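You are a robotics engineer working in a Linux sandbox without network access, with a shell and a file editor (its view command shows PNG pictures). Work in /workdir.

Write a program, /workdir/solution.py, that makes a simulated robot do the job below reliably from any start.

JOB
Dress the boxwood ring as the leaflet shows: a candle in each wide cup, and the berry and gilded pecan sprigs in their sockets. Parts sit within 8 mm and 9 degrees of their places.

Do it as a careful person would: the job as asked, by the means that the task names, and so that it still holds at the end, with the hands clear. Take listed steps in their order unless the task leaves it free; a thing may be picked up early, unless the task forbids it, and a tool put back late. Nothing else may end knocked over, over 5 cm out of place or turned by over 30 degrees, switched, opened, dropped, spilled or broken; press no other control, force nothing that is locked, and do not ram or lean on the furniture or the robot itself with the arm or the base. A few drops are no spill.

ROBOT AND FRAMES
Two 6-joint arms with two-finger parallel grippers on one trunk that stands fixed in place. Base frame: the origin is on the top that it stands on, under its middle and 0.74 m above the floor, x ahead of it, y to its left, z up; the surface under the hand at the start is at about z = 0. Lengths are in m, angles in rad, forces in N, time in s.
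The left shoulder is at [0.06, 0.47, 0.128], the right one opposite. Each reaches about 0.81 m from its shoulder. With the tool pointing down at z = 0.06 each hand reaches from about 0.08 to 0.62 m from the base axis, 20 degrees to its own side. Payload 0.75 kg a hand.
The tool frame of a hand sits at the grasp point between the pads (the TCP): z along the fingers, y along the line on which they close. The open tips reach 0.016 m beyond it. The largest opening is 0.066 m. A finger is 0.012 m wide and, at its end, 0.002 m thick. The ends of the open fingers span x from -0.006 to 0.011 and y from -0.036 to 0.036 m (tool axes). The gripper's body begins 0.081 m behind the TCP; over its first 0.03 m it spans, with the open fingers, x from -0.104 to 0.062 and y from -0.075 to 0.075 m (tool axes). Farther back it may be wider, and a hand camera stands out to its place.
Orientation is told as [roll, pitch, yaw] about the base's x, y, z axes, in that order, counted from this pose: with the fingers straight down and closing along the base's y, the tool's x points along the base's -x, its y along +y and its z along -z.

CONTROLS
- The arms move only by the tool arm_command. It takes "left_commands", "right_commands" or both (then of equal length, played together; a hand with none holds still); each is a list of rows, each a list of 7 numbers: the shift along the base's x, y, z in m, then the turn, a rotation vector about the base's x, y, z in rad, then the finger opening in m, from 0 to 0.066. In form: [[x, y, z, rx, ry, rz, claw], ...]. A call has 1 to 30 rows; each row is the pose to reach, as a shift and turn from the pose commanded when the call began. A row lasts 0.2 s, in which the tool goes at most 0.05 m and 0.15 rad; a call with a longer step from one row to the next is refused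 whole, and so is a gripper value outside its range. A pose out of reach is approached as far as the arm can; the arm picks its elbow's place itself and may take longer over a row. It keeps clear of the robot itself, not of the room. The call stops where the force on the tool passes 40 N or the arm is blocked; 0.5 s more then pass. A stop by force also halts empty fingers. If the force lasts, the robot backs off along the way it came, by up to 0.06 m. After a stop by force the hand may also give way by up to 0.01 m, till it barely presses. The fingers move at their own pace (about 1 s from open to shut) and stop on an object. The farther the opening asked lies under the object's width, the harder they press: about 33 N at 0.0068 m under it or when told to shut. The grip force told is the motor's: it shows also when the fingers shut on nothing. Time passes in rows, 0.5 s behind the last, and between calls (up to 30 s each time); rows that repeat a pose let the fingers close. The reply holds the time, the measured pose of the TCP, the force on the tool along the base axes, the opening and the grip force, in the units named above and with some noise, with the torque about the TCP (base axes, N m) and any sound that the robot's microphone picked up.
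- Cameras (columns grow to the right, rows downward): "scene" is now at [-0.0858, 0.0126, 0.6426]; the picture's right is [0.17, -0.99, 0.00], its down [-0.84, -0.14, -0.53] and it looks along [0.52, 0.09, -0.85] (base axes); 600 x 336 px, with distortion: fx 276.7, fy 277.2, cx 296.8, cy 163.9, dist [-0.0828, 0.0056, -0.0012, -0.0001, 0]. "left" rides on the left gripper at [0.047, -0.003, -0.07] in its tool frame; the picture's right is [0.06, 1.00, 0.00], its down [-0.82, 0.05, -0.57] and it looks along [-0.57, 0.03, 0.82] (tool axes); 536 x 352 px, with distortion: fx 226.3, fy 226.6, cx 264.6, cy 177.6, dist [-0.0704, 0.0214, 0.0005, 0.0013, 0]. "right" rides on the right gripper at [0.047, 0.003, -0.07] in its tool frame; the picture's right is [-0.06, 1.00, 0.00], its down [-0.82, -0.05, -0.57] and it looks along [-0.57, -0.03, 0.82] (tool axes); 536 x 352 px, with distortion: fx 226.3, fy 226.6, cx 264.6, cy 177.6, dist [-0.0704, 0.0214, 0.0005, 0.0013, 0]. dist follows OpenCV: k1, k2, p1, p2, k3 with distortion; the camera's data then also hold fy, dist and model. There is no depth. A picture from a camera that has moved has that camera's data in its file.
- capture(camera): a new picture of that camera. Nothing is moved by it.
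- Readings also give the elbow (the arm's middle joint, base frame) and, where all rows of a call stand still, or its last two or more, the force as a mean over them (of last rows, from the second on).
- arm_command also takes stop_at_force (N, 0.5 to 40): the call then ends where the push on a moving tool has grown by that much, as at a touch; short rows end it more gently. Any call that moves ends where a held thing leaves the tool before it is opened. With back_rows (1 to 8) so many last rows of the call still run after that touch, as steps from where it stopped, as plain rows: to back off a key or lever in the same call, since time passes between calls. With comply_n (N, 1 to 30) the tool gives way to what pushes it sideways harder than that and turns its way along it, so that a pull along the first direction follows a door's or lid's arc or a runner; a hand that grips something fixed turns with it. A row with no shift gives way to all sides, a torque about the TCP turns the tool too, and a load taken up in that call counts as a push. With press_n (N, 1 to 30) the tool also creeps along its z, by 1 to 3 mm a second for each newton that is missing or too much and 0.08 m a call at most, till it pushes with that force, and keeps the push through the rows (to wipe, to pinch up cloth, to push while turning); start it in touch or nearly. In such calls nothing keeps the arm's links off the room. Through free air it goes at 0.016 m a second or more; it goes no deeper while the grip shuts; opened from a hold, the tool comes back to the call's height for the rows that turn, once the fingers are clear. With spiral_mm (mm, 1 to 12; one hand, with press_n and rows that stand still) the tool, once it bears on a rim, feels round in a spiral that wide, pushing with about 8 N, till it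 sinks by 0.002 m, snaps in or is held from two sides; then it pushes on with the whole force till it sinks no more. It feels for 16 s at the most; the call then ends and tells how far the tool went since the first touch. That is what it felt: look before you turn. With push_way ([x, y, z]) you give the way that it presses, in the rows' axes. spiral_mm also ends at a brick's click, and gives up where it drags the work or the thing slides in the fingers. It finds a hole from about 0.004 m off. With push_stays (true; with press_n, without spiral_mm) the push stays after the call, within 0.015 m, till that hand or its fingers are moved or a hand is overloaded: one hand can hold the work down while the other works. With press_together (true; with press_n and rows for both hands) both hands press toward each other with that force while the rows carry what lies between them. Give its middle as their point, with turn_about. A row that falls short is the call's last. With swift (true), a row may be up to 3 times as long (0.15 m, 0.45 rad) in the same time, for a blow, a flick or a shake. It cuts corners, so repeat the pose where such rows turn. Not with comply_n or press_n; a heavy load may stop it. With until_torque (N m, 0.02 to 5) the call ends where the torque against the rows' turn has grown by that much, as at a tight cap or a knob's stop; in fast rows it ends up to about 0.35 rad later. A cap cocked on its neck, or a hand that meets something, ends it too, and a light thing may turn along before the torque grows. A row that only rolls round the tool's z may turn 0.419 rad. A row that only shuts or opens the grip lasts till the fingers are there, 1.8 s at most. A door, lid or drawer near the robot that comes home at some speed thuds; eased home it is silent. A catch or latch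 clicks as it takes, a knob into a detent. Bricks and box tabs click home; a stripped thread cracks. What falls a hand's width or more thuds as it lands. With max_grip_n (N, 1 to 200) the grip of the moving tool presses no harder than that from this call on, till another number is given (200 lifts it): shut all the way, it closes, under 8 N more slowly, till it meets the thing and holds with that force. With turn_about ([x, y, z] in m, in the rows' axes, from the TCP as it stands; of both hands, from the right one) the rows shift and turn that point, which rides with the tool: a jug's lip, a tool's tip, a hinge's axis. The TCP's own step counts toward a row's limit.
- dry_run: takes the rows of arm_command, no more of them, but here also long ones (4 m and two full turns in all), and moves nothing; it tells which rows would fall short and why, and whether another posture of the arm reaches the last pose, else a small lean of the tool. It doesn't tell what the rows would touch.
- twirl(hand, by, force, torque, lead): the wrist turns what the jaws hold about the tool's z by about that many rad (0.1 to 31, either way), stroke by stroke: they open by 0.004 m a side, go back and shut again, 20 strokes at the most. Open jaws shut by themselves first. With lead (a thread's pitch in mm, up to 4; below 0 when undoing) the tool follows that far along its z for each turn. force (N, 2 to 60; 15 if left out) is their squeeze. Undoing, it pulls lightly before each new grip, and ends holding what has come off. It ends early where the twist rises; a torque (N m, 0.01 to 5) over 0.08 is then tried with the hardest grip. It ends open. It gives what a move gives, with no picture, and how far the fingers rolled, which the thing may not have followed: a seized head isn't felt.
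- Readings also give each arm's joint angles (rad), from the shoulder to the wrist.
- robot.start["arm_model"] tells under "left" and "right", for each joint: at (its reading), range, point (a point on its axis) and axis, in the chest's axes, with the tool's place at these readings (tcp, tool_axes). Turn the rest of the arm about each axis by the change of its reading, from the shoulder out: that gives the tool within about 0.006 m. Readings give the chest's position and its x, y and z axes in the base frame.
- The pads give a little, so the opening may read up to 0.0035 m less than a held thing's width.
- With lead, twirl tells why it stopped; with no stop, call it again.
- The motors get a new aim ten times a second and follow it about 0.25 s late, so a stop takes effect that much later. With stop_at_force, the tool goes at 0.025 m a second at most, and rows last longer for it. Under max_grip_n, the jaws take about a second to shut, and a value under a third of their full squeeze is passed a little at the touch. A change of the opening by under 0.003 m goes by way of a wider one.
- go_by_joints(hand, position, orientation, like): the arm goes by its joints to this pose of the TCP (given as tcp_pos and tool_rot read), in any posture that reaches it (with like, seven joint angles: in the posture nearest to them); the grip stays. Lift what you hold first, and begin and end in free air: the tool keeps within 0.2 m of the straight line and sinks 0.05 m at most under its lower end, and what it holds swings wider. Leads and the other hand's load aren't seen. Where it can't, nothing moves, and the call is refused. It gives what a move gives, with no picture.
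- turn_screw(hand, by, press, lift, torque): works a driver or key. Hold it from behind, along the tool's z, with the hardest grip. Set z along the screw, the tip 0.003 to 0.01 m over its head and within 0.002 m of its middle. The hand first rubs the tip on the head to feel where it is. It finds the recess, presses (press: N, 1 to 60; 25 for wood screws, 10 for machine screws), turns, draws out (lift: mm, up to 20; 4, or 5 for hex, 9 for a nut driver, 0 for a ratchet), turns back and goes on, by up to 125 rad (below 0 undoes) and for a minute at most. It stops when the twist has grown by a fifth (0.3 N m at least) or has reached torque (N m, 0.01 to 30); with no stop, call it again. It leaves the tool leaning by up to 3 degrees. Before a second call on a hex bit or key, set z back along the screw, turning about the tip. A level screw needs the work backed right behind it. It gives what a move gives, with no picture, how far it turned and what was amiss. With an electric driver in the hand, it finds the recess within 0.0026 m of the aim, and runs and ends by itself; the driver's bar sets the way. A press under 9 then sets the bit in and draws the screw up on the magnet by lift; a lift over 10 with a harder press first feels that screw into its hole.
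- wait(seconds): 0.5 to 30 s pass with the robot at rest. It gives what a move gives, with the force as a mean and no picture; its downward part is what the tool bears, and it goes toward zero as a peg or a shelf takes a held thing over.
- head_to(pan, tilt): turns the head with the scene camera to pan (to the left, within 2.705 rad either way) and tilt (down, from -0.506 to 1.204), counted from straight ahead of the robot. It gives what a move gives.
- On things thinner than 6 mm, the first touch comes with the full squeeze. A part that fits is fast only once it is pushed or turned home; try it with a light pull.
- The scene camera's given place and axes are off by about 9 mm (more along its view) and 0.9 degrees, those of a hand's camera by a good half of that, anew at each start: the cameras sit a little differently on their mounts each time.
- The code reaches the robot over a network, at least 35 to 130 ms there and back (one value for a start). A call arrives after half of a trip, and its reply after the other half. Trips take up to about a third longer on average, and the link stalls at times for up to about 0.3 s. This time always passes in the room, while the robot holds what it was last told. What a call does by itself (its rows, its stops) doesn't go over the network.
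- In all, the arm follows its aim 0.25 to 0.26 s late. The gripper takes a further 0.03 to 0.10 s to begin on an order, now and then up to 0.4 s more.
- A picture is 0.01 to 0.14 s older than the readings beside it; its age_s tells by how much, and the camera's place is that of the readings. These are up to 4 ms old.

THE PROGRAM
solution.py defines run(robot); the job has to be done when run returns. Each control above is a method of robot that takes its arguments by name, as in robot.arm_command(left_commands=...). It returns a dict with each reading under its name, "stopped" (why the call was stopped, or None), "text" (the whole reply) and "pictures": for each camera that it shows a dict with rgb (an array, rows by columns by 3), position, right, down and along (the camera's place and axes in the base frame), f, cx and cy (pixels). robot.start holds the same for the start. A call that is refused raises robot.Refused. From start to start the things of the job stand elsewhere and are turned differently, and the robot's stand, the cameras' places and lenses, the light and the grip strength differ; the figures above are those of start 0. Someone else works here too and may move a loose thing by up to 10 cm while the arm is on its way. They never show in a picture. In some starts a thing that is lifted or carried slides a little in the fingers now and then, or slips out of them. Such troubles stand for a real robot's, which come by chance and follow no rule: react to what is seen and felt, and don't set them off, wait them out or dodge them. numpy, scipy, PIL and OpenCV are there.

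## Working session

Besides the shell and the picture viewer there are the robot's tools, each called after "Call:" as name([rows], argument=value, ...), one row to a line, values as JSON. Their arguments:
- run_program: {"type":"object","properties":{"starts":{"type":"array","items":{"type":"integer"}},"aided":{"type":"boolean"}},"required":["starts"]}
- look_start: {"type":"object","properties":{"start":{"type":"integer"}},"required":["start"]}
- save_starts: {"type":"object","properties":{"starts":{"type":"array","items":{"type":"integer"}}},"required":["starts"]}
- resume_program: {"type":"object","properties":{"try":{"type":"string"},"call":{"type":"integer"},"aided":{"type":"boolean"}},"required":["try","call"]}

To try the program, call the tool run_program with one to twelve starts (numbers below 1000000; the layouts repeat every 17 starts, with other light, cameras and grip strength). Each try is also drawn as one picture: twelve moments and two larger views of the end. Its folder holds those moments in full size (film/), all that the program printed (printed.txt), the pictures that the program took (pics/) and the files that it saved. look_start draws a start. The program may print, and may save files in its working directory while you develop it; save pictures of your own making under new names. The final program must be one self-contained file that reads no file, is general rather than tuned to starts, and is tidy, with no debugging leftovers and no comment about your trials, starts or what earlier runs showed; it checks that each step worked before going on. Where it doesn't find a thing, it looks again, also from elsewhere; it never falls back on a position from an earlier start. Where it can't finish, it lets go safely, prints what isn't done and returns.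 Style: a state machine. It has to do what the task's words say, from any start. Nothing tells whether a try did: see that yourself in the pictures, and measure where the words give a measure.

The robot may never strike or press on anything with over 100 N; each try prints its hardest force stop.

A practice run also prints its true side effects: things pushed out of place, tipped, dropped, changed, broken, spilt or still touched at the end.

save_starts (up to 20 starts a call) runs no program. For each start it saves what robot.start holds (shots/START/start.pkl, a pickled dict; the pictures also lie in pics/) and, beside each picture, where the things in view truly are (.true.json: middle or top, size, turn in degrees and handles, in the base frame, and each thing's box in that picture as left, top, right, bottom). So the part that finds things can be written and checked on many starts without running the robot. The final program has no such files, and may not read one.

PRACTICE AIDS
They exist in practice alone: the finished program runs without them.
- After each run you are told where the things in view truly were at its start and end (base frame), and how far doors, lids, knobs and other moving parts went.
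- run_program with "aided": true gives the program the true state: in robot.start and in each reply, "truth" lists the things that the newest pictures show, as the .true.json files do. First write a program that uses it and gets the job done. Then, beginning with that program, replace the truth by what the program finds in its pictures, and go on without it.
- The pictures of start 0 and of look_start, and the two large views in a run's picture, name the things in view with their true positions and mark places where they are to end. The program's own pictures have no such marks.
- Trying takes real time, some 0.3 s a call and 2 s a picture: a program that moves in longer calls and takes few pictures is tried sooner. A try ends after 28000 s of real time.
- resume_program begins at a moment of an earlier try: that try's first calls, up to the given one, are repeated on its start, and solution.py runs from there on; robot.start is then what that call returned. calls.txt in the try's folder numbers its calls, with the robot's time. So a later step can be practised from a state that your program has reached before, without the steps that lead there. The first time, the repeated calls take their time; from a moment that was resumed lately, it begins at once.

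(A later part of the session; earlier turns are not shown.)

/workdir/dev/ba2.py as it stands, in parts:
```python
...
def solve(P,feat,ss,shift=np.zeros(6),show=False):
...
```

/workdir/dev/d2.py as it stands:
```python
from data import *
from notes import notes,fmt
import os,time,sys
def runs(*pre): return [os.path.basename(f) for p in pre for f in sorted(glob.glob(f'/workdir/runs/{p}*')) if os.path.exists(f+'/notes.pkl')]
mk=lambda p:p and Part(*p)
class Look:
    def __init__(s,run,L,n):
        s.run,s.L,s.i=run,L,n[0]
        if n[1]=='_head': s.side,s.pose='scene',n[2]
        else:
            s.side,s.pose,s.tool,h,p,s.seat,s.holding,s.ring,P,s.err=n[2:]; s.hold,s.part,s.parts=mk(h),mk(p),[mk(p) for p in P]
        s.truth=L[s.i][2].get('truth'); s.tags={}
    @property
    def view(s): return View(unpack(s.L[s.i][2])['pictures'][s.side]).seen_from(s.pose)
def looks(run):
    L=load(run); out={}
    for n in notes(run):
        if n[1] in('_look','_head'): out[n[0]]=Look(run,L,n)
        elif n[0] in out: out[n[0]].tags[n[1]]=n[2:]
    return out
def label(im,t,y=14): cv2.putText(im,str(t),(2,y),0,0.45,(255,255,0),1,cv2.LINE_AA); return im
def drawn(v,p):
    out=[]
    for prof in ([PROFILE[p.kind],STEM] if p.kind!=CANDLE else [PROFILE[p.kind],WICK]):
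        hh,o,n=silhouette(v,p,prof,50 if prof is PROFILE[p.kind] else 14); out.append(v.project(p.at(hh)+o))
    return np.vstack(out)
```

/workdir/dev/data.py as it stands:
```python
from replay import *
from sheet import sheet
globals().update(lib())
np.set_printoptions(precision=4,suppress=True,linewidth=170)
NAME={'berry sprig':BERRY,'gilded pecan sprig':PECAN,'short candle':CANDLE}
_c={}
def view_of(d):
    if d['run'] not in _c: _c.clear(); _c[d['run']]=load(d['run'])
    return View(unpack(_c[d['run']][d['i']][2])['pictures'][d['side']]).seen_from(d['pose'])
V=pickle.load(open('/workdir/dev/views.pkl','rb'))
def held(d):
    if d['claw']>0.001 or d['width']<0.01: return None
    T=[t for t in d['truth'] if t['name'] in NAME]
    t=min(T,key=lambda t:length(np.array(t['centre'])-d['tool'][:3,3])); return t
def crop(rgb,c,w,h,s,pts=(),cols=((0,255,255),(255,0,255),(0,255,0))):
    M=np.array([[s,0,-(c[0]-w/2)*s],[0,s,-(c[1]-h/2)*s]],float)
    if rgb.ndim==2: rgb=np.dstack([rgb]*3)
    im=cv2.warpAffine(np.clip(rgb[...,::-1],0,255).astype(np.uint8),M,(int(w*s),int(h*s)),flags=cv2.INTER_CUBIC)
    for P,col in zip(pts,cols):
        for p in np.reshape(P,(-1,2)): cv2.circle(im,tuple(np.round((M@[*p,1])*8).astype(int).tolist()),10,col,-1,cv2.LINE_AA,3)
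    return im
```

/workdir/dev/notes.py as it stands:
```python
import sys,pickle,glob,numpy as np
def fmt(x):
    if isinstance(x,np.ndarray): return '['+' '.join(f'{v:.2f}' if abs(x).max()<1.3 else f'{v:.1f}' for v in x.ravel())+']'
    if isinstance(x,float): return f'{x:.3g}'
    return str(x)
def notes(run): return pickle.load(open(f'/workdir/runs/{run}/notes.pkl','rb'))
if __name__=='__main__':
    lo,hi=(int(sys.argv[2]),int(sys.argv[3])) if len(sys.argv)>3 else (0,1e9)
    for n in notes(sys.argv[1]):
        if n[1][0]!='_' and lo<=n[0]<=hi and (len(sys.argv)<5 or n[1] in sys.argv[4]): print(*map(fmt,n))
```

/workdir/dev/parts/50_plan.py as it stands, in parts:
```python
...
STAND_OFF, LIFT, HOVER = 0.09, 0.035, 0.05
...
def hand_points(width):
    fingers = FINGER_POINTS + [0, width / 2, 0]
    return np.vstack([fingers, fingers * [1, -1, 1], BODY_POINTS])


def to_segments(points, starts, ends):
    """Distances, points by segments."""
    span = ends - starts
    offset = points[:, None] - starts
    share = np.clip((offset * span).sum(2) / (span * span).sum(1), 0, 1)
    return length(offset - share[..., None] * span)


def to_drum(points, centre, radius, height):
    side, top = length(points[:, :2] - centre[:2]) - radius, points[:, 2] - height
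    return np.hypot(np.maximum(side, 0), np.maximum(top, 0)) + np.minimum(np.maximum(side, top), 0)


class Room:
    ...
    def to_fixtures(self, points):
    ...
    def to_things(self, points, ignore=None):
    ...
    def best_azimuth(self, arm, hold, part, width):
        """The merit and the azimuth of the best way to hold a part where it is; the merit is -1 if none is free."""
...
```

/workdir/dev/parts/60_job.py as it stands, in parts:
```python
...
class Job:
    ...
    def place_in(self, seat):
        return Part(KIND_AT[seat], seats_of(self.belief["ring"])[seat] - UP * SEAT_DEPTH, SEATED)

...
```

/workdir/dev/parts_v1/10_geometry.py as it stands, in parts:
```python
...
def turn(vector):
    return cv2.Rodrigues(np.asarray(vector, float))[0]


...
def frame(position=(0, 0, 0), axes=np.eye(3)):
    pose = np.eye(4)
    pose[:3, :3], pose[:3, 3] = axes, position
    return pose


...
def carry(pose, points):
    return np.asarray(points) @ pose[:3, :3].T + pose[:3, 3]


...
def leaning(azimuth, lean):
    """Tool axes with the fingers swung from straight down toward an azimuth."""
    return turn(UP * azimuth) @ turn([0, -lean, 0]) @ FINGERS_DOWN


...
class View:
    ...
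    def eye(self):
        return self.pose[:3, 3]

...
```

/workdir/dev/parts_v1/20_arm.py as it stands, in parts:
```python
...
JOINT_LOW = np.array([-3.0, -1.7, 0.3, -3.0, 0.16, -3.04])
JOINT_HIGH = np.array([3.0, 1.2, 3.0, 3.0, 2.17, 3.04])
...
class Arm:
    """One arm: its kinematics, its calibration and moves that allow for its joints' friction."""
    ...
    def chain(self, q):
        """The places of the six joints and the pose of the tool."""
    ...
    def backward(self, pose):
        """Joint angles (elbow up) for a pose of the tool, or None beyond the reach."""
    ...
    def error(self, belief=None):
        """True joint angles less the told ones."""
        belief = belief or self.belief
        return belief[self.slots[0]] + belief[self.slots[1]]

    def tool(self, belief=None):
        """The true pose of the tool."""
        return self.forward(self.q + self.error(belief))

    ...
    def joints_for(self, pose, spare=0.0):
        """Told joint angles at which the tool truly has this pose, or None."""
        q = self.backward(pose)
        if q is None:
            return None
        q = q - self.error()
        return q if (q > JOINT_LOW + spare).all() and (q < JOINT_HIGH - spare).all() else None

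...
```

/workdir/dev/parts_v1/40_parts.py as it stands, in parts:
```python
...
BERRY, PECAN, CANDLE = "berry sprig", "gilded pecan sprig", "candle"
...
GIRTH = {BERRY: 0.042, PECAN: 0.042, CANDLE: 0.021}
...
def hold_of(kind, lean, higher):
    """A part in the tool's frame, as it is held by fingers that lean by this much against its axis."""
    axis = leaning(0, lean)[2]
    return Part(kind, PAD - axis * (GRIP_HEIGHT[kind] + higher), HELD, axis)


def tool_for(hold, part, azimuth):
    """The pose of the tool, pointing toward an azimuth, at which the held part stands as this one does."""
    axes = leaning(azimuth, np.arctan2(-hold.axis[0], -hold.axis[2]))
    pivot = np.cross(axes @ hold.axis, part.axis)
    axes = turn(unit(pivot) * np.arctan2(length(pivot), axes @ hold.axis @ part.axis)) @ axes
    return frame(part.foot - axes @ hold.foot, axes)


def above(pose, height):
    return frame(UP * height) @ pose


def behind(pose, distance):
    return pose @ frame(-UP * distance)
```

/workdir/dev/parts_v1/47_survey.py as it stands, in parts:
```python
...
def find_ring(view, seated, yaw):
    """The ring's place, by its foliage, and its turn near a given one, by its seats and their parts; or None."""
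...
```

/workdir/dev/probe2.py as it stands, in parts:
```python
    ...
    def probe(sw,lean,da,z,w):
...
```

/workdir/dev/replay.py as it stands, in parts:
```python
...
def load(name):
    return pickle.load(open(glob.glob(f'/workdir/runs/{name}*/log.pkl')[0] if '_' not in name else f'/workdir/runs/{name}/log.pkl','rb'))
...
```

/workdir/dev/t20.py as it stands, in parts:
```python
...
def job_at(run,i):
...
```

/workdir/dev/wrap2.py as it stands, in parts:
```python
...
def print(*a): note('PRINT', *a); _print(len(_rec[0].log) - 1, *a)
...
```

```bash
cd /workdir/dev; python notes.py 018_start1030 485 560 ring,mouth,PRINT; python notes.py 018_start1030 686 760 ring,mouth,PRINT,hold;  python notes.py 018_start1026 396 490 ring,mouth,PRINT,hold; python events.py 018 | cut -c1-260
```

```text
485 mouth [-18.7 -7.5 0.0] 0.07715934
485 PRINT line_up: the seat is not where it was
491 ring [] [-2.5 -10.0 12.0] [198.5 9.2 -0.5]
493 ring [3] [-1.25 0.00 0.00] [198.2 9.3 -0.4]
495 ring [3] [18.7 12.5 16.0] [198.1 9.3 -0.4]
497 ring [] [-8.8 17.5 8.0] [198.1 9.3 -0.4]
499 ring [3] [1.25 0.00 0.00] [198.2 9.4 -0.4]
501 ring [0, 3] [0.00 1.25 0.00] [198.1 9.7 -0.8]
513 mouth [15.6 5.8 0.0] 0.04550637
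519 mouth [14.2 -24.3 0.0] 0.040765423
526 mouth [14.2 12.8 0.0] 0.062979974
526 PRINT line_up: the seat is not where it was
532 ring [5] [-3.8 -11.2 16.0] [202.8 -15.3 3.4]
534 ring [] [-23.7 16.2 -16.0] [202.8 -15.3 3.4]
536 ring [] [-7.5 2.5 -8.0] [202.8 -15.3 3.4]
538 ring [] [23.7 -57.5 -4.0] [202.8 -15.3 3.4]
540 ring [] [-33.8 38.8 16.0] [202.8 -15.3 3.4]
542 ring [] [-5.0 25.0 -4.0] [202.8 -15.3 3.4]
542 PRINT calibrate: the left hand's camera does not find the seats
548 ring [5] [0.0 -12.5 12.0] [202.4 -11.2 6.0]
550 ring [] [18.7 41.2 16.0] [202.4 -11.2 6.0]
552 ring [] [67.5 -33.8 12.0] [202.4 -11.2 6.0]
554 ring [] [26.2 -51.3 -12.0] [202.4 -11.2 6.0]
556 ring [] [-12.5 -17.5 16.0] [202.4 -11.2 6.0]
558 ring [] [-3.8 21.2 -8.0] [202.4 -11.2 6.0]
558 PRINT calibrate: the left hand's camera does not find the seats
686 ring [] [0.0 31.2 0.0] [197.9 -18.3 -2.4]
686 PRINT calibrate: the left hand's camera does not find the seats
692 ring [5] [0.0 -10.0 12.0] [202.6 -8.7 5.9]
694 ring [] [-5.0 17.5 -8.0] [202.6 -8.7 5.9]
696 ring [7] [-7.5 -2.5 -12.0] [199.6 -18.6 -2.9]
698 ring [] [30.0 -55.0 8.0] [199.6 -18.6 -2.9]
700 ring [] [-22.5 38.8 16.0] [199.6 -18.6 -2.9]
702 ring [] [-2.5 30.0 0.0] [199.6 -18.6 -2.9]
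708 ring [5] [0.0 -8.8 12.0] [203.2 -8.3 5.3]
710 ring [] [-3.8 21.2 -4.0] [203.2 -8.3 5.3]
712 ring [7] [-8.8 -1.2 -12.0] [199.9 -17.7 -3.1]
714 ring [] [30.0 -55.0 8.0] [199.9 -17.7 -3.1]
716 ring [] [-22.5 38.8 16.0] [199.9 -17.7 -3.1]
718 ring [] [0.0 30.0 4.0] [199.9 -17.7 -3.1]
724 ring [5] [0.0 -8.8 12.0] [203.4 -8.0 5.1]
726 ring [] [-3.8 21.2 -4.0] [203.4 -8.0 5.1]
728 ring [] [68.8 -36.3 12.0] [203.4 -8.0 5.1]
730 ring [] [20.0 -55.0 -12.0] [203.4 -8.0 5.1]
732 ring [] [-12.5 -17.5 16.0] [203.4 -8.0 5.1]
734 ring [] [-6.3 21.2 -8.0] [203.4 -8.0 5.1]
734 PRINT calibrate: the left hand's camera does not find the seats
740 ring [] [-7.5 13.8 8.0] [203.4 -8.0 5.1]
742 ring [] [18.7 38.8 16.0] [203.4 -8.0 5.1]
744 ring [] [68.8 -36.3 12.0] [203.4 -8.0 5.1]
746 ring [] [20.0 -55.0 -12.0] [203.4 -8.0 5.1]
748 ring [] [-11.3 -17.5 16.0] [203.4 -8.0 5.1]
750 ring [] [-3.8 21.2 -4.0] [203.4 -8.0 5.1]
750 PRINT calibrate: the left hand's camera does not find the seats
759 PRINT Not done: 1 of 3 seats lack their candle.
396 hold [-2.9 4.0 1.1] [1.2 -2.1] [0.28 0.34] [0.43 0.51]
396 mouth [22.6 7.9 0.0] 0.10495209
396 PRINT line_up: the seat is not where it was
402 ring [] [-3.7 -12.5 12.0] [270.1 5.9 11.7]
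404 ring [3] [0.00 1.25 0.00] [269.5 6.5 12.0]
406 ring [] [17.5 -12.5 12.0] [269.5 6.5 12.0]
408 ring [] [-11.2 -11.2 -12.0] [269.5 6.5 12.0]
410 ring [3] [-1.2 -3.8 -4.0] [269.6 6.0 11.4]
412 ring [3] [1.25 0.00 0.00] [269.6 5.7 11.1]
418 hold [-1.6 3.4 0.6] [-0.78 -0.48] [0.23 0.30] [0.39 0.44]
418 mouth [20.5 6.5 0.0] 0.03257135
420 hold [-2.7 5.0 0.9] [0.4 -2.4] [0.30 0.35] [0.41 0.49]
420 mouth [12.1 17.7 0.0] 0.0846599
420 PRINT line_up: the seat is not where it was
426 ring [] [31.2 -17.5 0.0] [269.6 5.7 11.1]
428 ring [3] [1.25 0.00 0.00] [268.8 5.7 11.2]
430 ring [] [16.2 -23.8 8.0] [268.8 5.7 11.2]
432 ring [] [-11.2 -10.0 -12.0] [268.8 5.7 11.2]
434 ring [3] [-2.5 -2.5 -4.0] [269.4 5.8 11.1]
436 ring [3] [1.25 1.25 0.00] [269.8 5.7 11.1]
442 hold [-0.2 1.1 -2.6] [-0.71 0.39] [0.26 0.31] [0.38 0.46]
442 mouth [20.5 -3.3 0.0] 0.027757283
445 hold [-0.7 2.0 -3.0] [-0.23 -0.26] [0.28 0.29] [0.44 0.54]
445 mouth [15.6 19.1 0.0] 0.08412364
445 PRINT line_up: the seat is not where it was
451 ring [] [-5.0 -12.5 12.0] [269.8 5.7 11.1]
453 ring [3] [1.25 1.25 0.00] [268.5 5.8 11.2]
455 ring [] [16.2 -22.5 8.0] [268.5 5.8 11.2]
457 ring [] [-11.2 -11.2 -12.0] [268.5 5.8 11.2]
459 ring [3] [2.5 -2.5 0.0] [269.3 5.9 11.1]
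461 ring [3] [1.25 0.00 0.00] [269.6 5.8 11.1]
467 hold [-0.10 0.89 1.24] [-0.85 0.52] [0.26 0.31] [0.34 0.40]
467 mouth [24.0 -6.8 0.0] 0.029963657
469 hold [-1.0 2.3 1.0] [-0.18 -1.04] [0.28 0.34] [0.40 0.47]
469 mouth [22.6 7.2 0.0] 0.119336314
469 PRINT line_up: the seat is not where it was
475 ring [] [-5.0 -13.8 12.0] [269.6 5.8 11.1]
477 ring [3] [1.25 1.25 0.00] [268.7 5.8 11.2]
479 ring [] [15.0 -22.5 8.0] [268.7 5.8 11.2]
481 ring [] [35.0 -63.8 -4.0] [268.7 5.8 11.2]
483 ring [3] [5.0 3.8 4.0] [269.3 5.7 11.1]
485 ring [3] [1.25 1.25 0.00] [269.6 5.8 11.1]
486 PRINT calibrate: the left arm stopped: stopped in row 5 (left hand): the held thing left the tool; the commanded pose is now the measured one
== 018_start1021
== 018_start1023
== 018_start1026
486 630.1 [0.3394, 0.1104, 0.2096] ['stopped in row 5 (left hand): the held thing left the tool; the commanded pose is now the measured one']
== 018_start1027
== 018_start1028
== 018_start1029
== 018_start1030
457 486.5 [0.135, 0.3668, 0.1039] ["d out of reach, approached as far as the arm can: row 5 (row 5: the arm would meet the robot's body; short by 0.004 m and 0.0 rad)"]
458 487.3 [0.1347, 0.3668, 0.1037] ["out of reach, approached as far as the arm can: row 1 (row 1: the arm would meet the robot's body; short by 0.008 m and 0.017 rad)"]
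459 488.1 [0.1346, 0.3668, 0.1036] ["out of reach, approached as far as the arm can: row 1 (row 1: the arm would meet the robot's body; short by 0.008 m and 0.017 rad)"]
460 488.9 [0.1345, 0.3668, 0.1035] ["out of reach, approached as far as the arm can: row 1 (row 1: the arm would meet the robot's body; short by 0.009 m and 0.017 rad)"]
461 489.7 [0.1342, 0.3667, 0.1034] [" out of reach, approached as far as the arm can: row 1 (row 1: the arm would meet the robot's body; short by 0.01 m and 0.017 rad)"]
462 490.5 [0.1341, 0.3668, 0.1033] ["out of reach, approached as far as the arm can: row 1 (row 1: the arm would meet the robot's body; short by 0.009 m and 0.017 rad)"]
464 491.6 [0.134, 0.3665, 0.1033] ["out of reach, approached as far as the arm can: row 1 (row 1: the arm would meet the robot's body; short by 0.011 m and 0.017 rad)"]
465 492.4 [0.1339, 0.3665, 0.1032] ["out of reach, approached as far as the arm can: row 1 (row 1: the arm would meet the robot's body; short by 0.011 m and 0.017 rad)"]
466 493.2 [0.1338, 0.3665, 0.1032] ["out of reach, approached as far as the arm can: row 1 (row 1: the arm would meet the robot's body; short by 0.011 m and 0.035 rad)"]
467 494.0 [0.1338, 0.3665, 0.1031] ["out of reach, approached as far as the arm can: row 1 (row 1: the arm would meet the robot's body; short by 0.012 m and 0.035 rad)"]
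468 494.8 [0.1337, 0.3665, 0.1031] ["out of reach, approached as far as the arm can: row 1 (row 1: the arm would meet the robot's body; short by 0.013 m and 0.035 rad)"]
469 495.6 [0.1337, 0.3666, 0.1031] ["out of reach, approached as far as the arm can: row 1 (row 1: the arm would meet the robot's body; short by 0.014 m and 0.035 rad)"]
== 018_start1032
== 018_start13
== 018_start14
== 018_start15
== 018_start16
```

```bash
cd /workdir/dev; cat > t21.py <<'E'
from d2 import *
E=[]
for r in runs(*sys.argv[1:]):
    K=list(looks(r).values()); seated={}; ring=None; e=[]; n=0
    for l in K:
        if l.side!='scene':
            ring=l.ring
            if 'ver' in l.tags: seated[l.tags['ver'][0]]=1; fresh=True
        elif seated and fresh:
            fresh=False; f=find_ring(l.view,seated,ring[2]); e.append((f-ring)*[1e3,1e3,57.3])
    e=np.array(e); print(r,len(e),e.mean(0).round(1),np.abs(e).max(0).round(1))
E
python t21.py 018
```

```text
018_start1021 9 [-0.8  2.1 -1. ] [1. 3. 3.]
018_start1023 9 [ 2.5  0.1 -0.8] [3.3 0.2 3. ]
018_start1026 8 [1.5 0.1 1.6] [2.1 0.3 4. ]
018_start1027 9 [-2.2 -0.9 -1.9] [2.8 1.8 4. ]
018_start1028 9 [-0.7  0.1 -1.1] [0.9 0.3 4. ]
018_start1029 9 [-0.5 -1.6  0.4] [0.7 1.8 5. ]
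018_start1030 8 [-1.5  1.2 -0.1] [2.5 1.6 3. ]
018_start1032 9 [ 1.4  0.4 -1.3] [2. 1. 3.]
018_start13 9 [-2.6  2.4  0.2] [5.  3.7 2. ]
018_start14 9 [ 0.9  0.9 -1.1] [1.1 1.5 4. ]
018_start15 9 [-2.3  0.6  0.3] [2.8 0.8 2. ]
018_start16 9 [-2.   1.8 -0.8] [3.3 2.5 3. ]
```

```bash
cd /workdir/dev; cat > t22.py <<'E'
from t20 import *
Arm.leeway=lambda *a:0.02
for r in runs(*sys.argv[1:])[::2]:
    K=looks(r); out=[]
    idx=[i for i in K if 'hold' in K[i].tags and 'mouth' not in K[i].tags]
    for i in idx:
        j,L=job_at(r,i); kind=j.part.kind; s=''
        for a in j.arms:
            for b in j.arms: b.q=b.joints_for(frame([0.37, -0.44 * b.sign, 0.25], leaning(0, 0.2)))
            m=[max(j.room.best_azimuth(a,hold_of(kind,lean,h),j.place_in(j.seat),GIRTH[kind]+0.01)[0] for h in ((0,0.01) if kind==CANDLE else (0,))) for lean in (0.9,1.05,1.2,1.4)]
            s+=a.side[0]+str(sum(x>0 for x in m))
        out.append(f'{j.seat}:{s}')
    print(r,*out)
E
python t22.py 018
```

```text
018_start1021 1:r4l4 4:r3l4 7:r4l3 2:r0l4 8:r2l1 5:r4l3 6:r4l3 0:r2l2 3:r2l4
018_start1026 1:r4l4 4:r4l4 7:r4l3 2:r1l4 8:r3l1 5:r4l0 6:r4l3 0:r2l3 3:r2l4
018_start1028 1:r4l4 4:r4l4 7:r4l1 2:r1l4 8:r3l0 5:r4l0 6:r4l3 0:r2l2 3:r1l4
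018_start1030 1:r4l4 4:r3l4 7:r4l1 2:r0l4 8:r2l0 5:r4l0 6:r4l3 0:r3l2 3:r2l4
018_start13 1:r4l4 4:r3l4 7:r4l2 2:r0l4 8:r3l2 5:r4l0 6:r4l3 0:r2l3 3:r2l4
018_start15 1:r4l4 4:r3l4 7:r4l2 2:r0l4 8:r3l1 5:r4l0 6:r4l3 0:r2l2 3:r2l4
```

```bash
cd /workdir/dev; cat zone.py | head -30; cat > t23.py <<'E'
from t20 import *
j,L=job_at('018_start1030',454); a=j.arm; R=j.room
print(j.robot.start['arm_model']['left']['range'])
def terms(q,width):
    true=q+a.error(); places,tool=a.chain(true); hand=carry(tool,hand_points(width))
    forearm=np.vstack([np.linspace(places[2],places[4],5),places[4]+0.06*tool[:3,2]])
    upper=frame(a.shoulder,turn(a.axes[0]*true[0])@turn(a.axes[1]*true[1])); elbow=carry(upper,list(itertools.product((-0.02,0.08),(-0.055,0.055),(0.305,))))
    return dict(fh=R.to_fixtures(hand).min()-.008,ff=R.to_fixtures(forearm).min()-.035,elb=R.to_fixtures(elbow).min()-.006,th=R.to_things(hand,j.part).min(),
      d1=to_drum(hand,a.shoulder,0.07,0.165).min(),up=to_segments(hand,places[1:2],places[2:3]).min()-.045,fo=to_segments(hand,places[2:3],places[3:4]).min()-.035)
for lean in (0.42,0.58,0.76):
  for az in [*range(40,130,15),*range(130,230,15)]:
    pose=tool_for(hold_of(CANDLE,lean,0),j.part,np.radians(az)); s=[]
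    for p in (behind(pose,0.09),pose,above(pose,LIFT)):
        q=a.backward(p)-a.error(); t=terms(q,0.035); k=min(t,key=t.get); lim=np.minimum(q-JOINT_LOW,JOINT_HIGH-q)
        s.append(f'{k}{t[k]*1e3:.0f} j{lim.argmin()+1}:{lim.min():.2f}')
    print(lean,az,s)
E
python t23.py
```

```text
from replay import *
globals().update(lib())
from scipy.optimize import least_squares
np.set_printoptions(precision=4,suppress=True,linewidth=170)
D=pickle.load(open('/workdir/runs/014_start10/probe.pkl','rb'))
import collections; print(collections.Counter(d[-1][-1] for d in D))
D=[d for d in D if d[-1][-1]=='B' and int(d[-1][:-1])<178]
P=np.array([frame(heading(sw)*int(t[:-1])*1e-3+UP*z,leaning(sw+np.radians(da),lean))@frame(-PAD) for sw,lean,da,z,w,t in D]); W=np.array([d[4] for d in D])
def gap(p):
    F=np.stack([np.einsum('nij,nj->ni',P[:,:3,:3],np.column_stack([W*0+p[0],s*(W/2+p[1]),W*0+p[2]]))+P[:,:3,3] for s in(-1,1)],1)
    S=p[3:].reshape(-1,4)
    return (length(F[:,:,None]-S[:,:3])-S[:,3]).min((1,2))
rng=np.random.default_rng(0)
for n in(2,3,4):
  best=None
  for k in range(12):
    p0=np.r_[0,0.01,0,np.ravel([(0.06*np.cos(a),0.06*np.sin(a),0.04,0.08) for a in np.linspace(0.3,2,n)])]; p0=p0+rng.normal(0,0.01,len(p0))
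    r=least_squares(lambda p:np.r_[gap(p),0.003*(p-p0)],p0,loss='soft_l1',f_scale=0.001)
    if best is None or r.cost<best.cost: best=r
  g=gap(best.x); print(n,best.x,np.percentile(g,[0,2,10,50,90,98,100])*1e3)
[[-3.05433, 3.05433], [-1.81514, 1.22173], [0.0, 0.0], [0.03491, 3.10669], [-3.05433, 3.05433], [-1.8326, 2.19911], [-3.05433, 3.05433]]
0.42 40 ['elb-73 j5:0.52', 'elb-66 j3:0.35', 'elb-83 j3:0.44']
0.42 55 ['elb-52 j5:0.51', 'elb-51 j3:0.40', 'elb-69 j3:0.48']
0.42 70 ['elb-41 j6:0.41', 'elb-39 j6:0.43', 'elb-57 j6:0.47']
0.42 85 ['elb-31 j6:0.28', 'elb-29 j6:0.29', 'elb-48 j6:0.32']
0.42 100 ['elb-24 j6:0.14', 'elb-22 j6:0.15', 'elb-40 j6:0.17']
0.42 115 ['elb-18 j6:0.01', 'elb-17 j6:0.01', 'elb-34 j6:0.02']
0.42 130 ['elb-15 j6:-0.08', 'elb-14 j6:-0.08', 'elb-30 j6:-0.08']
0.42 145 ['elb-12 j6:0.05', 'elb-13 j6:0.06', 'elb-27 j6:0.07']
0.42 160 ['elb-9 j6:0.18', 'elb-11 j6:0.19', 'elb-24 j6:0.22']
0.42 175 ['elb-5 j6:0.32', 'elb-10 j6:0.33', 'elb-22 j6:0.37']
0.42 190 ['elb2 j6:0.45', 'elb-9 j3:0.42', 'elb-18 j3:0.50']
0.42 205 ['elb12 j5:0.51', 'elb-6 j3:0.38', 'elb-14 j3:0.46']
0.42 220 ['elb28 j5:0.52', 'd1-3 j3:0.33', 'elb-8 j3:0.42']
0.58 40 ['elb-42 j5:0.47', 'elb-34 j3:0.37', 'elb-56 j3:0.45']
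0.58 55 ['elb-14 j6:0.43', 'elb-14 j3:0.43', 'elb-36 j6:0.50']
0.58 70 ['elb5 j6:0.32', 'elb-2 j6:0.33', 'elb-24 j6:0.37']
0.58 85 ['fo3 j6:0.21', 'elb7 j6:0.22', 'elb-14 j6:0.25']
0.58 100 ['fo2 j6:0.11', 'elb13 j6:0.11', 'elb-7 j6:0.13']
0.58 115 ['fo6 j6:-0.00', 'elb16 j6:-0.00', 'elb-3 j6:0.00']
0.58 130 ['fo10 j6:-0.09', 'elb17 j6:-0.09', 'elb-1 j6:-0.08']
0.58 145 ['fo4 j6:0.02', 'elb16 j6:0.03', 'elb0 j6:0.04']
0.58 160 ['fo2 j6:0.13', 'elb15 j6:0.14', 'elb1 j6:0.16']
0.58 175 ['fo5 j6:0.24', 'elb15 j6:0.25', 'elb3 j6:0.29']
0.58 190 ['fo11 j6:0.35', 'elb16 j6:0.36', 'elb6 j6:0.41']
0.58 205 ['fo18 j6:0.45', 'd14 j3:0.40', 'elb13 j3:0.47']
0.58 220 ['fo22 j5:0.47', 'd12 j3:0.34', 'd112 j3:0.42']
0.76 40 ['elb3 j6:0.40', 'd1-1 j3:0.39', 'elb-25 j3:0.46']
0.76 55 ['fo4 j6:0.33', 'd119 j6:0.33', 'elb4 j6:0.39']
0.76 70 ['fo-2 j6:0.25', 'fo30 j6:0.25', 'fo15 j6:0.30']
0.76 85 ['fo-6 j6:0.17', 'fo26 j6:0.16', 'fo11 j6:0.20']
0.76 100 ['fo-6 j6:0.08', 'fo25 j6:0.07', 'fo9 j6:0.09']
0.76 115 ['fo-1 j6:-0.02', 'fo27 j6:-0.02', 'fo12 j6:-0.01']
0.76 130 ['fo3 j6:-0.09', 'fo29 j6:-0.09', 'fo15 j6:-0.09']
0.76 145 ['fo-4 j6:0.00', 'fo26 j6:0.00', 'fo10 j6:0.02']
0.76 160 ['fo-6 j6:0.10', 'fo25 j6:0.09', 'fo9 j6:0.12']
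0.76 175 ['fo-4 j6:0.18', 'fo28 j6:0.18', 'fo13 j6:0.22']
0.76 190 ['fo1 j6:0.26', 'd130 j6:0.27', 'fo18 j6:0.32']
0.76 205 ['fo7 j6:0.34', 'd19 j6:0.35', 'd121 j6:0.42']
0.76 220 ['fo13 j6:0.41', 'd1-1 j3:0.35', 'd112 j3:0.42']
```

```bash
cd /workdir/dev; time python zone.py; cat probe2.py | head -40; python - <<'E'
import pickle,numpy as np,collections
D=pickle.load(open('/workdir/runs/014_start10/probe.pkl','rb'))
for k in range(5): print(sorted(set(round(d[k],3) for d in D)))
E
```

```text
Counter({'B': 434, '6': 6})
2 [ 0.0029  0.0012  0.0057  0.055   0.0435  0.0461  0.0667 -0.0007  0.0803  0.0678  0.0439] [-13.5456  -9.4124  -5.9649   0.0184   5.9277   9.1745  18.1342]
3 [ 0.0056  0.      0.0066  0.0744  0.0389  0.0585  0.049   0.0554  0.0657  0.0615  0.0454 -0.0033  0.0817  0.0648  0.0446] [-10.2254  -7.9705  -4.1033  -0.0339   5.1097   8.0484  17.0511]
4 [ 0.0054 -0.0004  0.007   0.0805  0.0411  0.0598  0.0429  0.0585  0.0702  0.0626  0.0406 -0.0012  0.0876  0.0666  0.0394 -0.0004 -0.0013  0.0746  0.0833] [-7.7954 -5.4767 -3.7183 -0.0197  4.8943  8.702  17.2931]
import re
def run(robot):
    B=Belief(); L=Arm(robot,'left',B); R=Arm(robot,'right',B); room=Room(B,[L,R])
    park={L:frame([0.37,0.44,0.25],leaning(0,0.2)),R:frame([0.37,-0.44,0.25],leaning(0,0.2))}
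    robot.head_to(pan=0,tilt=1.05)
    for A in(R,L):
        p=park[A]; A.follow(room.route(A,A.joints_for(p)),0.04); A.read(robot.go_by_joints(hand=A.side,position=p[:3,3].tolist(),orientation=Rotation.from_matrix(p[:3,:3]@FINGERS_DOWN).as_euler('xyz').tolist())); A.aim=p
    robot.capture(camera='scene')
    A=R
    def probe(sw,lean,da,z,w):
            rad=sw*A.sign; da=np.radians(da)
            pose=lambda r,d,z:frame(A.shoulder*[1,1,0]+heading(rad)*r+UP*z,leaning(rad+d,lean))@frame(-PAD)
            rs=np.linspace(0.18,0.07,23)
            P=[pose(0.33,0,0.2),pose(0.3,da/4,0.2),pose(0.3,da/2,0.15),pose(0.25,da*0.75,0.15),pose(0.2,da,0.12)]+[pose(r,da,z) for r in rs]
            rows=[]; last=np.zeros(3)
            for p in P:
                v=turn_vector(p[:3,:3]@A.aim[:3,:3].T); v=min((v,v-2*np.pi*unit(v)),key=lambda x:length(x-last)); last=v
                rows.append([*(p[:3,3]-A.aim[:3,3]).tolist(),*v.tolist(),w])
            try: t=robot.dry_run(**{A.side+'_commands':rows})['text']
            except robot.Refused as e: return 'ref'
            m=re.search(r'\(row (\d+): (.*?); short by ([\d.]+) m',t)
            if not m: return '  ok '
            return f'{(0.18-0.005*(int(m.group(1))-6)+float(m.group(3)))*1e3:4.0f}'+('B' if 'body' in m.group(2) else m.group(2)[6])
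    for w in(0.052,0.032):
        A.grip(w)
        for lean in(0.3,0.45,0.6,0.75):
            print(w,lean,'da',*[probe(1.05,lean,da,0.065,w) for da in(-168,-164,-160,160,164,168)],'z',*[probe(1.05,lean,-162,z,w) for z in(0.055,0.065,0.072,0.078,0.084,0.09,0.1,0.12)])
    print('sw',*[probe(sw,0.52,-164,0.065,0.032) for sw in np.arange(0,1.7,0.2)])
[0.2, 0.204, 0.209, 0.212, 0.213, 0.216, 0.222, 0.224, 0.229, 0.232, 0.233, 0.238, 0.24, 0.242, 0.244, 0.245, 0.248, 0.254, 0.255, 0.259, 0.261, 0.267, 0.27, 0.271, 0.278, 0.284, 0.285, 0.288, 0.289, 0.295, 0.298, 0.3, 0.308, 0.31, 0.313, 0.315, 0.317, 0.319, 0.324, 0.325, 0.328, 0.338, 0.345, 0.348, 0.35, 0.351, 0.361, 0.367, 0.368, 0.369, 0.372, 0.378, 0.379, 0.382, 0.383, 0.384, 0.391, 0.392, 0.393, 0.398, 0.399, 0.401, 0.402, 0.403, 0.405, 0.409, 0.418, 0.419, 0.424, 0.426, 0.429, 0.43, 0.431, 0.432, 0.434, 0.435, 0.44, 0.441, 0.442, 0.444, 0.445, 0.447, 0.448, 0.449, 0.451, 0.453, 0.458, 0.459, 0.463, 0.464, 0.47, 0.475, 0.479, 0.483, 0.492, 0.498, 0.5, 0.512, 0.518, 0.523, 0.524, 0.531, 0.536, 0.54, 0.546, 0.559, 0.564, 0.57, 0.571, 0.576, 0.587, 0.593, 0.596, 0.599, 0.6, 0.601, 0.605, 0.608, 0.609, 0.617, 0.627, 0.628, 0.631, 0.635, 0.636, 0.637, 0.638, 0.64, 0.645, 0.648, 0.65, 0.651, 0.654, 0.655, 0.659, 0.666, 0.669, 0.674, 0.681, 0.682, 0.693, 0.698, 0.704, 0.712, 0.713, 0.714, 0.717, 0.723, 0.729, 0.733, 0.735, 0.738, 0.746, 0.748, 0.749, 0.752, 0.757, 0.762, 0.779, 0.78, 0.782, 0.784, 0.787, 0.795, 0.796, 0.799, 0.803, 0.811, 0.819, 0.83, 0.834, 0.842, 0.85, 0.856, 0.857, 0.86, 0.864, 0.865, 0.872, 0.876, 0.883, 0.889, 0.902, 0.906, 0.913, 0.918, 0.919, 0.921, 0.925, 0.929, 0.931, 0.936, 0.938, 0.944, 0.946, 0.948, 0.949, 0.952, 0.954, 0.96, 0.961, 0.962, 0.967, 0.968, 0.97, 0.974, 0.975, 0.977, 0.981, 0.983, 0.996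, 0.999, 1.0, 1.009, 1.01, 1.012, 1.014, 1.017, 1.02, 1.021, 1.028, 1.032, 1.033, 1.038, 1.041, 1.045, 1.046, 1.047, 1.056, 1.06, 1.066, 1.069, 1.07, 1.073, 1.074, 1.076, 1.077, 1.079, 1.081, 1.087, 1.089, 1.091, 1.096, 1.099, 1.102, 1.106, 1.109, 1.119, 1.121, 1.124, 1.126, 1.127, 1.131, 1.133, 1.137, 1.139, 1.14, 1.148, 1.153, 1.154, 1.155, 1.16, 1.161, 1.165, 1.166, 1.168, 1.17, 1.171, 1.172, 1.182, 1.185, 1.186, 1.188, 1.204, 1.205, 1.21, 1.219, 1.221, 1.222, 1.223, 1.229, 1.231, 1.236, 1.239, 1.246, 1.248, 1.25, 1.254, 1.255, 1.261, 1.263, 1.265, 1.274, 1.282, 1.291, 1.295, 1.297, 1.299, 1.303, 1.309, 1.31, 1.314, 1.317, 1.32, 1.326, 1.332, 1.333, 1.334, 1.335, 1.336, 1.344, 1.35, 1.357, 1.361, 1.362, 1.363, 1.365, 1.366, 1.367, 1.368, 1.372, 1.375, 1.378, 1.379, 1.384, 1.385, 1.392, 1.396, 1.399, 1.4, 1.402, 1.408, 1.415, 1.424, 1.425, 1.427, 1.431, 1.432, 1.433, 1.435, 1.451, 1.452, 1.453, 1.458, 1.46, 1.461, 1.462, 1.463, 1.466, 1.47, 1.479, 1.48, 1.482, 1.492, 1.494, 1.496, 1.497, 1.504, 1.507, 1.508, 1.509, 1.515, 1.521, 1.524, 1.525, 1.526, 1.527, 1.528, 1.535, 1.538, 1.542, 1.543, 1.545, 1.547]
[0.351, 0.353, 0.355, 0.357, 0.358, 0.36, 0.363, 0.365, 0.366, 0.368, 0.369, 0.373, 0.375, 0.376, 0.378, 0.379, 0.383, 0.385, 0.387, 0.39, 0.391, 0.393, 0.394, 0.395, 0.397, 0.398, 0.399, 0.401, 0.402, 0.408, 0.411, 0.412, 0.414, 0.415, 0.417, 0.418, 0.419, 0.421, 0.425, 0.429, 0.431, 0.432, 0.433, 0.434, 0.436, 0.437, 0.44, 0.441, 0.442, 0.447, 0.448, 0.449, 0.451, 0.453, 0.455, 0.456, 0.457, 0.458, 0.459, 0.46, 0.461, 0.464, 0.465, 0.467, 0.472, 0.474, 0.475, 0.476, 0.477, 0.481, 0.482, 0.484, 0.485, 0.486, 0.487, 0.492, 0.493, 0.494, 0.496, 0.497, 0.498, 0.499, 0.501, 0.502, 0.503, 0.504, 0.508, 0.511, 0.512, 0.514, 0.515, 0.517, 0.518, 0.519, 0.522, 0.524, 0.526, 0.527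, 0.529, 0.53, 0.531, 0.532, 0.533, 0.534, 0.535, 0.538, 0.54, 0.542, 0.543, 0.544, 0.545, 0.546, 0.548, 0.55, 0.551, 0.552, 0.553, 0.556, 0.557, 0.558, 0.559, 0.563, 0.564, 0.567, 0.568, 0.569, 0.572, 0.573, 0.579, 0.581, 0.582, 0.583, 0.585, 0.586, 0.587, 0.588, 0.591, 0.592, 0.594, 0.596, 0.597, 0.599, 0.601, 0.602, 0.603, 0.607, 0.608, 0.61, 0.611, 0.612, 0.614, 0.616, 0.617, 0.618, 0.621, 0.622, 0.623, 0.625, 0.627, 0.628, 0.631, 0.632, 0.639, 0.641, 0.642, 0.645, 0.646, 0.647, 0.65, 0.651, 0.653, 0.657, 0.659, 0.661, 0.662, 0.663, 0.664, 0.665, 0.667, 0.668, 0.669, 0.67, 0.672, 0.674, 0.675, 0.677, 0.678, 0.679, 0.681, 0.682, 0.683, 0.684, 0.685, 0.688, 0.689, 0.694, 0.698, 0.705, 0.708, 0.71, 0.712, 0.716, 0.719, 0.724, 0.726, 0.727, 0.728, 0.73, 0.732, 0.733, 0.735, 0.736, 0.74, 0.741, 0.744, 0.746, 0.747, 0.749, 0.753, 0.754, 0.758, 0.759, 0.761, 0.764, 0.767, 0.77, 0.772, 0.773, 0.774, 0.776, 0.777, 0.78, 0.781, 0.784, 0.785, 0.787, 0.788, 0.791, 0.794, 0.795, 0.797, 0.798, 0.799, 0.8, 0.803, 0.806, 0.807, 0.809, 0.81, 0.813, 0.814, 0.815, 0.816, 0.818, 0.819, 0.82, 0.821, 0.822, 0.823, 0.828, 0.83, 0.831, 0.833, 0.835, 0.836, 0.837, 0.839, 0.84, 0.842, 0.843, 0.846, 0.848, 0.849, 0.85, 0.852, 0.857, 0.86, 0.861, 0.863, 0.865, 0.866, 0.867, 0.868, 0.869, 0.871, 0.872, 0.873, 0.875, 0.877, 0.882, 0.884, 0.885, 0.886, 0.887, 0.89, 0.895, 0.896]
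[np.float64(-168.0), np.float64(-167.999), np.float64(-167.998), np.float64(-167.996), np.float64(-167.994), np.float64(-167.987), np.float64(-167.98), np.float64(-167.975), np.float64(-167.958), np.float64(-167.942), np.float64(-167.928), np.float64(-167.916), np.float64(-167.914), np.float64(-167.845), np.float64(-167.537), np.float64(-167.511), np.float64(-167.474), np.float64(-167.462), np.float64(-167.409), np.float64(-167.392), np.float64(-167.383), np.float64(-167.338), np.float64(-167.26), np.float64(-167.248), np.float64(-167.148), np.float64(-167.125), np.float64(-166.998), np.float64(-166.804), np.float64(-166.717), np.float64(-166.61), np.float64(-166.482), np.float64(-166.477), np.float64(-166.413), np.float64(-166.402), np.float64(-166.319), np.float64(-166.201), np.float64(-165.913), np.float64(-165.314), np.float64(-165.303), np.float64(-165.302), np.float64(-165.295), np.float64(-165.173), np.float64(-164.926), np.float64(-164.73), np.float64(-164.713), np.float64(-164.696), np.float64(-164.591), np.float64(-164.464), np.float64(-164.453), np.float64(-164.442), np.float64(-164.425), np.float64(-164.365), np.float64(-164.351), np.float64(-163.822), np.float64(-163.677), np.float64(-163.536), np.float64(-163.533), np.float64(-163.488), np.float64(-163.143), np.float64(-162.895), np.float64(-162.892), np.float64(-162.725), np.float64(-162.646), np.float64(-162.591), np.float64(-162.543), np.float64(-162.497), np.float64(-162.446), np.float64(-162.271), np.float64(-161.969), np.float64(-161.766), np.float64(-161.494), np.float64(-161.453), np.float64(-161.306), np.float64(-161.087), np.float64(-160.618), np.float64(-160.518), np.float64(-159.545), np.float64(-159.489), np.float64(-158.946), np.float64(-158.532), np.float64(-158.495), np.float64(-158.397), np.float64(-158.381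), np.float64(-157.949), np.float64(-157.806), np.float64(-157.469), np.float64(-157.455), np.float64(-157.331), np.float64(-156.94), np.float64(-156.847), np.float64(-156.831), np.float64(-156.675), np.float64(-156.527), np.float64(-156.478), np.float64(-156.273), np.float64(-156.209), np.float64(-156.007), np.float64(-155.834), np.float64(-155.757), np.float64(-155.529), np.float64(-155.37), np.float64(-155.177), np.float64(-154.88), np.float64(-154.867), np.float64(-154.776), np.float64(-154.751), np.float64(-153.095), np.float64(-153.043), np.float64(-152.942), np.float64(-152.578), np.float64(-152.525), np.float64(-152.449), np.float64(-152.058), np.float64(-151.925), np.float64(-151.812), np.float64(-151.726), np.float64(-151.512), np.float64(-151.483), np.float64(-150.6), np.float64(-150.357), np.float64(-149.945), np.float64(-149.446), np.float64(-149.401), np.float64(-148.952), np.float64(-148.592), np.float64(-148.372), np.float64(-147.427), np.float64(-146.872), np.float64(-146.465), np.float64(-145.837), np.float64(-145.775), np.float64(-145.754), np.float64(-145.498), np.float64(-145.12), np.float64(-144.823), np.float64(-144.337), np.float64(-144.205), np.float64(-144.115), np.float64(-143.749), np.float64(-143.16), np.float64(-142.92), np.float64(-142.752), np.float64(-142.603), np.float64(-142.595), np.float64(-140.81), np.float64(-139.798), np.float64(-139.728), np.float64(-139.156), np.float64(-138.888), np.float64(-138.478), np.float64(-137.916), np.float64(-137.525), np.float64(-137.462), np.float64(-137.063), np.float64(-136.984), np.float64(-136.469), np.float64(-136.224), np.float64(-136.205), np.float64(-135.886), np.float64(-135.748), np.float64(-135.615), np.float64(-135.384), np.float64(-135.358), np.float64(-134.809), np.float64(-134.382), np.float64(-134.253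), np.float64(-132.656), np.float64(-132.434), np.float64(-132.383), np.float64(-131.965), np.float64(-131.433), np.float64(-130.824), np.float64(-129.713), np.float64(-129.373), np.float64(-129.092), np.float64(-128.943), np.float64(-128.867), np.float64(-128.423), np.float64(-127.592), np.float64(-127.369), np.float64(-127.147), np.float64(-127.018), np.float64(-126.569), np.float64(-126.52), np.float64(-126.216), np.float64(-126.142), np.float64(-125.983), np.float64(-125.823), np.float64(-125.622), np.float64(-125.365), np.float64(-124.909), np.float64(-123.422), np.float64(-123.266), np.float64(-123.129), np.float64(-122.248), np.float64(-120.64), np.float64(-120.595), np.float64(-120.105), np.float64(-119.946), np.float64(-119.933), np.float64(-119.6), np.float64(-117.523), np.float64(-117.381), np.float64(-117.049), np.float64(-116.711), np.float64(-116.57), np.float64(-116.046), np.float64(-116.037), np.float64(-115.715), np.float64(-115.445), np.float64(-115.203), np.float64(-114.186), np.float64(-113.992), np.float64(-113.176), np.float64(-112.698), np.float64(-111.951), np.float64(-111.938), np.float64(-111.896), np.float64(-111.064), np.float64(-110.155), np.float64(-110.129), np.float64(-110.076), np.float64(-109.48), np.float64(-109.267), np.float64(-109.222), np.float64(-107.52), np.float64(-107.168), np.float64(-106.797), np.float64(-106.238), np.float64(-105.916), np.float64(-104.957), np.float64(-104.919), np.float64(-104.206), np.float64(-104.06), np.float64(-103.923), np.float64(-103.716), np.float64(-103.392), np.float64(-103.236), np.float64(-101.585), np.float64(-101.43), np.float64(-101.372), np.float64(-101.246), np.float64(-101.083), np.float64(-100.999), np.float64(-100.943), np.float64(-100.422), np.float64(-98.86), np.float64(-98.288), np.float64(-96.953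), np.float64(-96.941), np.float64(-96.864), np.float64(-96.712), np.float64(-96.027), np.float64(-95.849), np.float64(-95.831), np.float64(-95.617), np.float64(-95.29), np.float64(-95.192), np.float64(-94.658), np.float64(-94.105), np.float64(-93.629), np.float64(-93.429), np.float64(-92.841), np.float64(-92.707), np.float64(-92.63), np.float64(-92.575), np.float64(-92.367), np.float64(-90.875), np.float64(-88.469), np.float64(-86.597), np.float64(-86.431), np.float64(-86.089), np.float64(-85.695), np.float64(-85.162), np.float64(-84.533), np.float64(-83.241), np.float64(-83.034), np.float64(-82.915), np.float64(-82.859), np.float64(-82.418), np.float64(-82.225), np.float64(-80.91), np.float64(-80.319), np.float64(-80.206), np.float64(-80.064), np.float64(-79.43), np.float64(78.844), np.float64(80.983), np.float64(81.474), np.float64(82.883), np.float64(84.167), np.float64(84.878), np.float64(85.215), np.float64(85.688), np.float64(87.831), np.float64(88.187), np.float64(88.351), np.float64(88.565), np.float64(90.084), np.float64(90.257), np.float64(91.28), np.float64(91.958), np.float64(92.01), np.float64(92.842), np.float64(93.747), np.float64(94.587), np.float64(95.841), np.float64(99.222), np.float64(100.005), np.float64(100.871), np.float64(101.837), np.float64(102.839), np.float64(103.741), np.float64(105.004), np.float64(105.295), np.float64(105.703), np.float64(107.069), np.float64(107.084), np.float64(108.495), np.float64(110.928), np.float64(111.617), np.float64(111.642), np.float64(112.194), np.float64(112.871), np.float64(114.225), np.float64(114.838), np.float64(115.382), np.float64(116.153), np.float64(116.961), np.float64(117.345), np.float64(121.193), np.float64(121.619), np.float64(122.801), np.float64(123.111), np.float64(124.49), np.float64(125.344),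 np.float64(127.328), np.float64(128.009), np.float64(129.218), np.float64(129.23), np.float64(132.38), np.float64(137.0), np.float64(137.336), np.float64(137.559), np.float64(138.097), np.float64(138.715), np.float64(138.859), np.float64(139.099), np.float64(139.193), np.float64(139.861), np.float64(140.632), np.float64(141.221), np.float64(141.243), np.float64(143.341), np.float64(143.662), np.float64(144.033), np.float64(144.526), np.float64(147.186), np.float64(147.318), np.float64(147.91), np.float64(147.921), np.float64(149.162), np.float64(149.195), np.float64(149.72), np.float64(150.637), np.float64(152.13), np.float64(152.273), np.float64(153.143), np.float64(153.833), np.float64(154.089), np.float64(154.474), np.float64(154.649), np.float64(154.729), np.float64(154.951), np.float64(155.858), np.float64(156.186), np.float64(156.609), np.float64(157.055), np.float64(157.489), np.float64(157.599), np.float64(157.723), np.float64(157.827), np.float64(158.442), np.float64(158.878), np.float64(159.415), np.float64(160.118), np.float64(160.225), np.float64(160.365), np.float64(160.388), np.float64(160.654), np.float64(161.023), np.float64(161.656), np.float64(161.951), np.float64(161.996), np.float64(162.095), np.float64(162.456), np.float64(162.584), np.float64(162.943), np.float64(163.383), np.float64(163.417), np.float64(164.107), np.float64(164.417), np.float64(164.612), np.float64(164.836), np.float64(165.071), np.float64(165.257), np.float64(165.282), np.float64(165.557), np.float64(165.774), np.float64(165.884), np.float64(166.201), np.float64(166.322), np.float64(166.596), np.float64(166.724), np.float64(166.811), np.float64(166.816), np.float64(166.991), np.float64(167.307), np.float64(167.363), np.float64(167.365), np.float64(167.369), np.float64(167.492), np.float64(167.511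), np.float64(167.555), np.float64(167.645), np.float64(167.723), np.float64(167.787), np.float64(167.809), np.float64(167.812), np.float64(167.963), np.float64(167.977), np.float64(167.982), np.float64(167.987), np.float64(167.995), np.float64(167.998)]
[0.05, 0.051, 0.052, 0.053, 0.054, 0.055, 0.056, 0.057, 0.058, 0.059, 0.06, 0.061, 0.062, 0.063, 0.064, 0.065, 0.066, 0.067, 0.068, 0.069, 0.07, 0.071, 0.072, 0.073, 0.074, 0.075, 0.076, 0.077, 0.078, 0.079, 0.08, 0.081, 0.082, 0.083, 0.084, 0.085, 0.086, 0.087, 0.088, 0.089, 0.09, 0.091, 0.092, 0.093, 0.094, 0.095, 0.096, 0.097, 0.098, 0.099, 0.1, 0.101, 0.102, 0.103, 0.104, 0.105, 0.106, 0.107, 0.108, 0.109, 0.11, 0.111, 0.112, 0.113, 0.114, 0.115]
[0.02, 0.033, 0.04, 0.056]
real	0m4.419s
user	0m4.497s
sys	0m0.059s
```

```bash
cd /workdir/dev; cat > zone2.py <<'E'
from replay import *
from scipy.optimize import minimize
np.set_printoptions(precision=1,suppress=True,linewidth=170)
D=pickle.load(open('/workdir/runs/014_start10/probe.pkl','rb'))
D=[d for d in D if d[-1][-1]=='B' and int(d[-1][:-1])<178]
X=np.array([[d[0],d[1],np.radians(d[2]%360),d[3]*30,d[4]*30] for d in D]); y=np.array([int(d[-1][:-1]) for d in D],float); m=y.mean()
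def k(A,B,p):
    d=np.sqrt((((A[:,None]-B)/np.exp(p[:5]))**2).sum(2)*3); return np.exp(2*p[5])*(1+d)*np.exp(-d)
def nll(p):
    C=np.linalg.cholesky(k(X,X,p)+np.exp(2*p[6])*np.eye(len(X))); a=np.linalg.solve(C,y-m); return a@a/2+np.log(np.diag(C)).sum()
p=minimize(nll,np.array([0,0,0,0,0,3,0.]),method='L-BFGS-B').x; print(np.exp(p))
al=np.linalg.solve(k(X,X,p)+np.exp(2*p[6])*np.eye(len(X)),y-m)
f=lambda sw,lean,da,z,w:(k(np.array([[sw,lean,np.radians(da%360),z*30,w*30]]),X,p)@al)[0]+m
print('da   ',np.arange(85,280,15.))
for lean in(0.45,0.64,0.85):
  for z in (0.066,0.078,0.086,0.092,0.098): print(lean,z,np.array([f(0.97,lean,da,z,0.035) for da in range(85,280,15)]).round())
print('w',[round(f(0.97,0.64,100,0.078,w)) for w in(0.02,0.033,0.04,0.056)],[round(f(0.97,0.64,160,0.078,w)) for w in(0.02,0.033,0.04,0.056)])
print('sw',[round(f(sw,0.64,160,0.078,0.035)) for sw in np.arange(0.2,1.6,0.1)])
E
time python zone2.py
```

```text
[ 1.5 25.   2.4  0.3  4.5 25.2  1.7]
da    [ 85. 100. 115. 130. 145. 160. 175. 190. 205. 220. 235. 250. 265.]
0.45 0.066 [150. 147. 144. 140. 136. 132. 128. 126. 127. 131. 136. 139. 143.]
0.45 0.078 [147. 144. 140. 138. 136. 133. 129. 128. 128. 130. 133. 136. 140.]
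0.45 0.086 [139. 140. 140. 139. 136. 131. 127. 124. 126. 129. 133. 135. 136.]
0.45 0.092 [137. 136. 134. 132. 127. 122. 118. 118. 121. 126. 130. 133. 134.]
0.45 0.098 [125. 122. 118. 113. 108. 105. 105. 107. 110. 111. 111. 112. 115.]
0.64 0.066 [150. 147. 144. 140. 136. 132. 128. 126. 127. 131. 136. 139. 143.]
0.64 0.078 [148. 144. 141. 138. 136. 133. 130. 128. 129. 130. 133. 136. 140.]
0.64 0.086 [139. 140. 140. 139. 136. 132. 127. 125. 126. 130. 133. 135. 136.]
0.64 0.092 [138. 136. 135. 132. 127. 122. 119. 118. 121. 126. 130. 133. 134.]
0.64 0.098 [125. 122. 118. 113. 108. 105. 105. 107. 110. 111. 111. 112. 115.]
0.85 0.066 [150. 147. 144. 140. 136. 132. 128. 126. 127. 131. 136. 139. 143.]
0.85 0.078 [148. 144. 141. 139. 136. 133. 130. 128. 129. 131. 133. 136. 140.]
0.85 0.086 [139. 140. 140. 139. 136. 132. 127. 125. 126. 130. 134. 136. 136.]
0.85 0.092 [138. 137. 135. 132. 127. 122. 119. 118. 121. 126. 130. 133. 134.]
0.85 0.098 [125. 122. 118. 113. 108. 105. 105. 108. 110. 111. 111. 112. 115.]
w [137, 143, 146, 152] [130, 133, 134, 136]
sw [128, 130, 132, 134, 136, 136, 136, 134, 132, 129, 126, 123, 121, 119]
real	0m4.916s
user	0m8.868s
sys	0m0.589s
```

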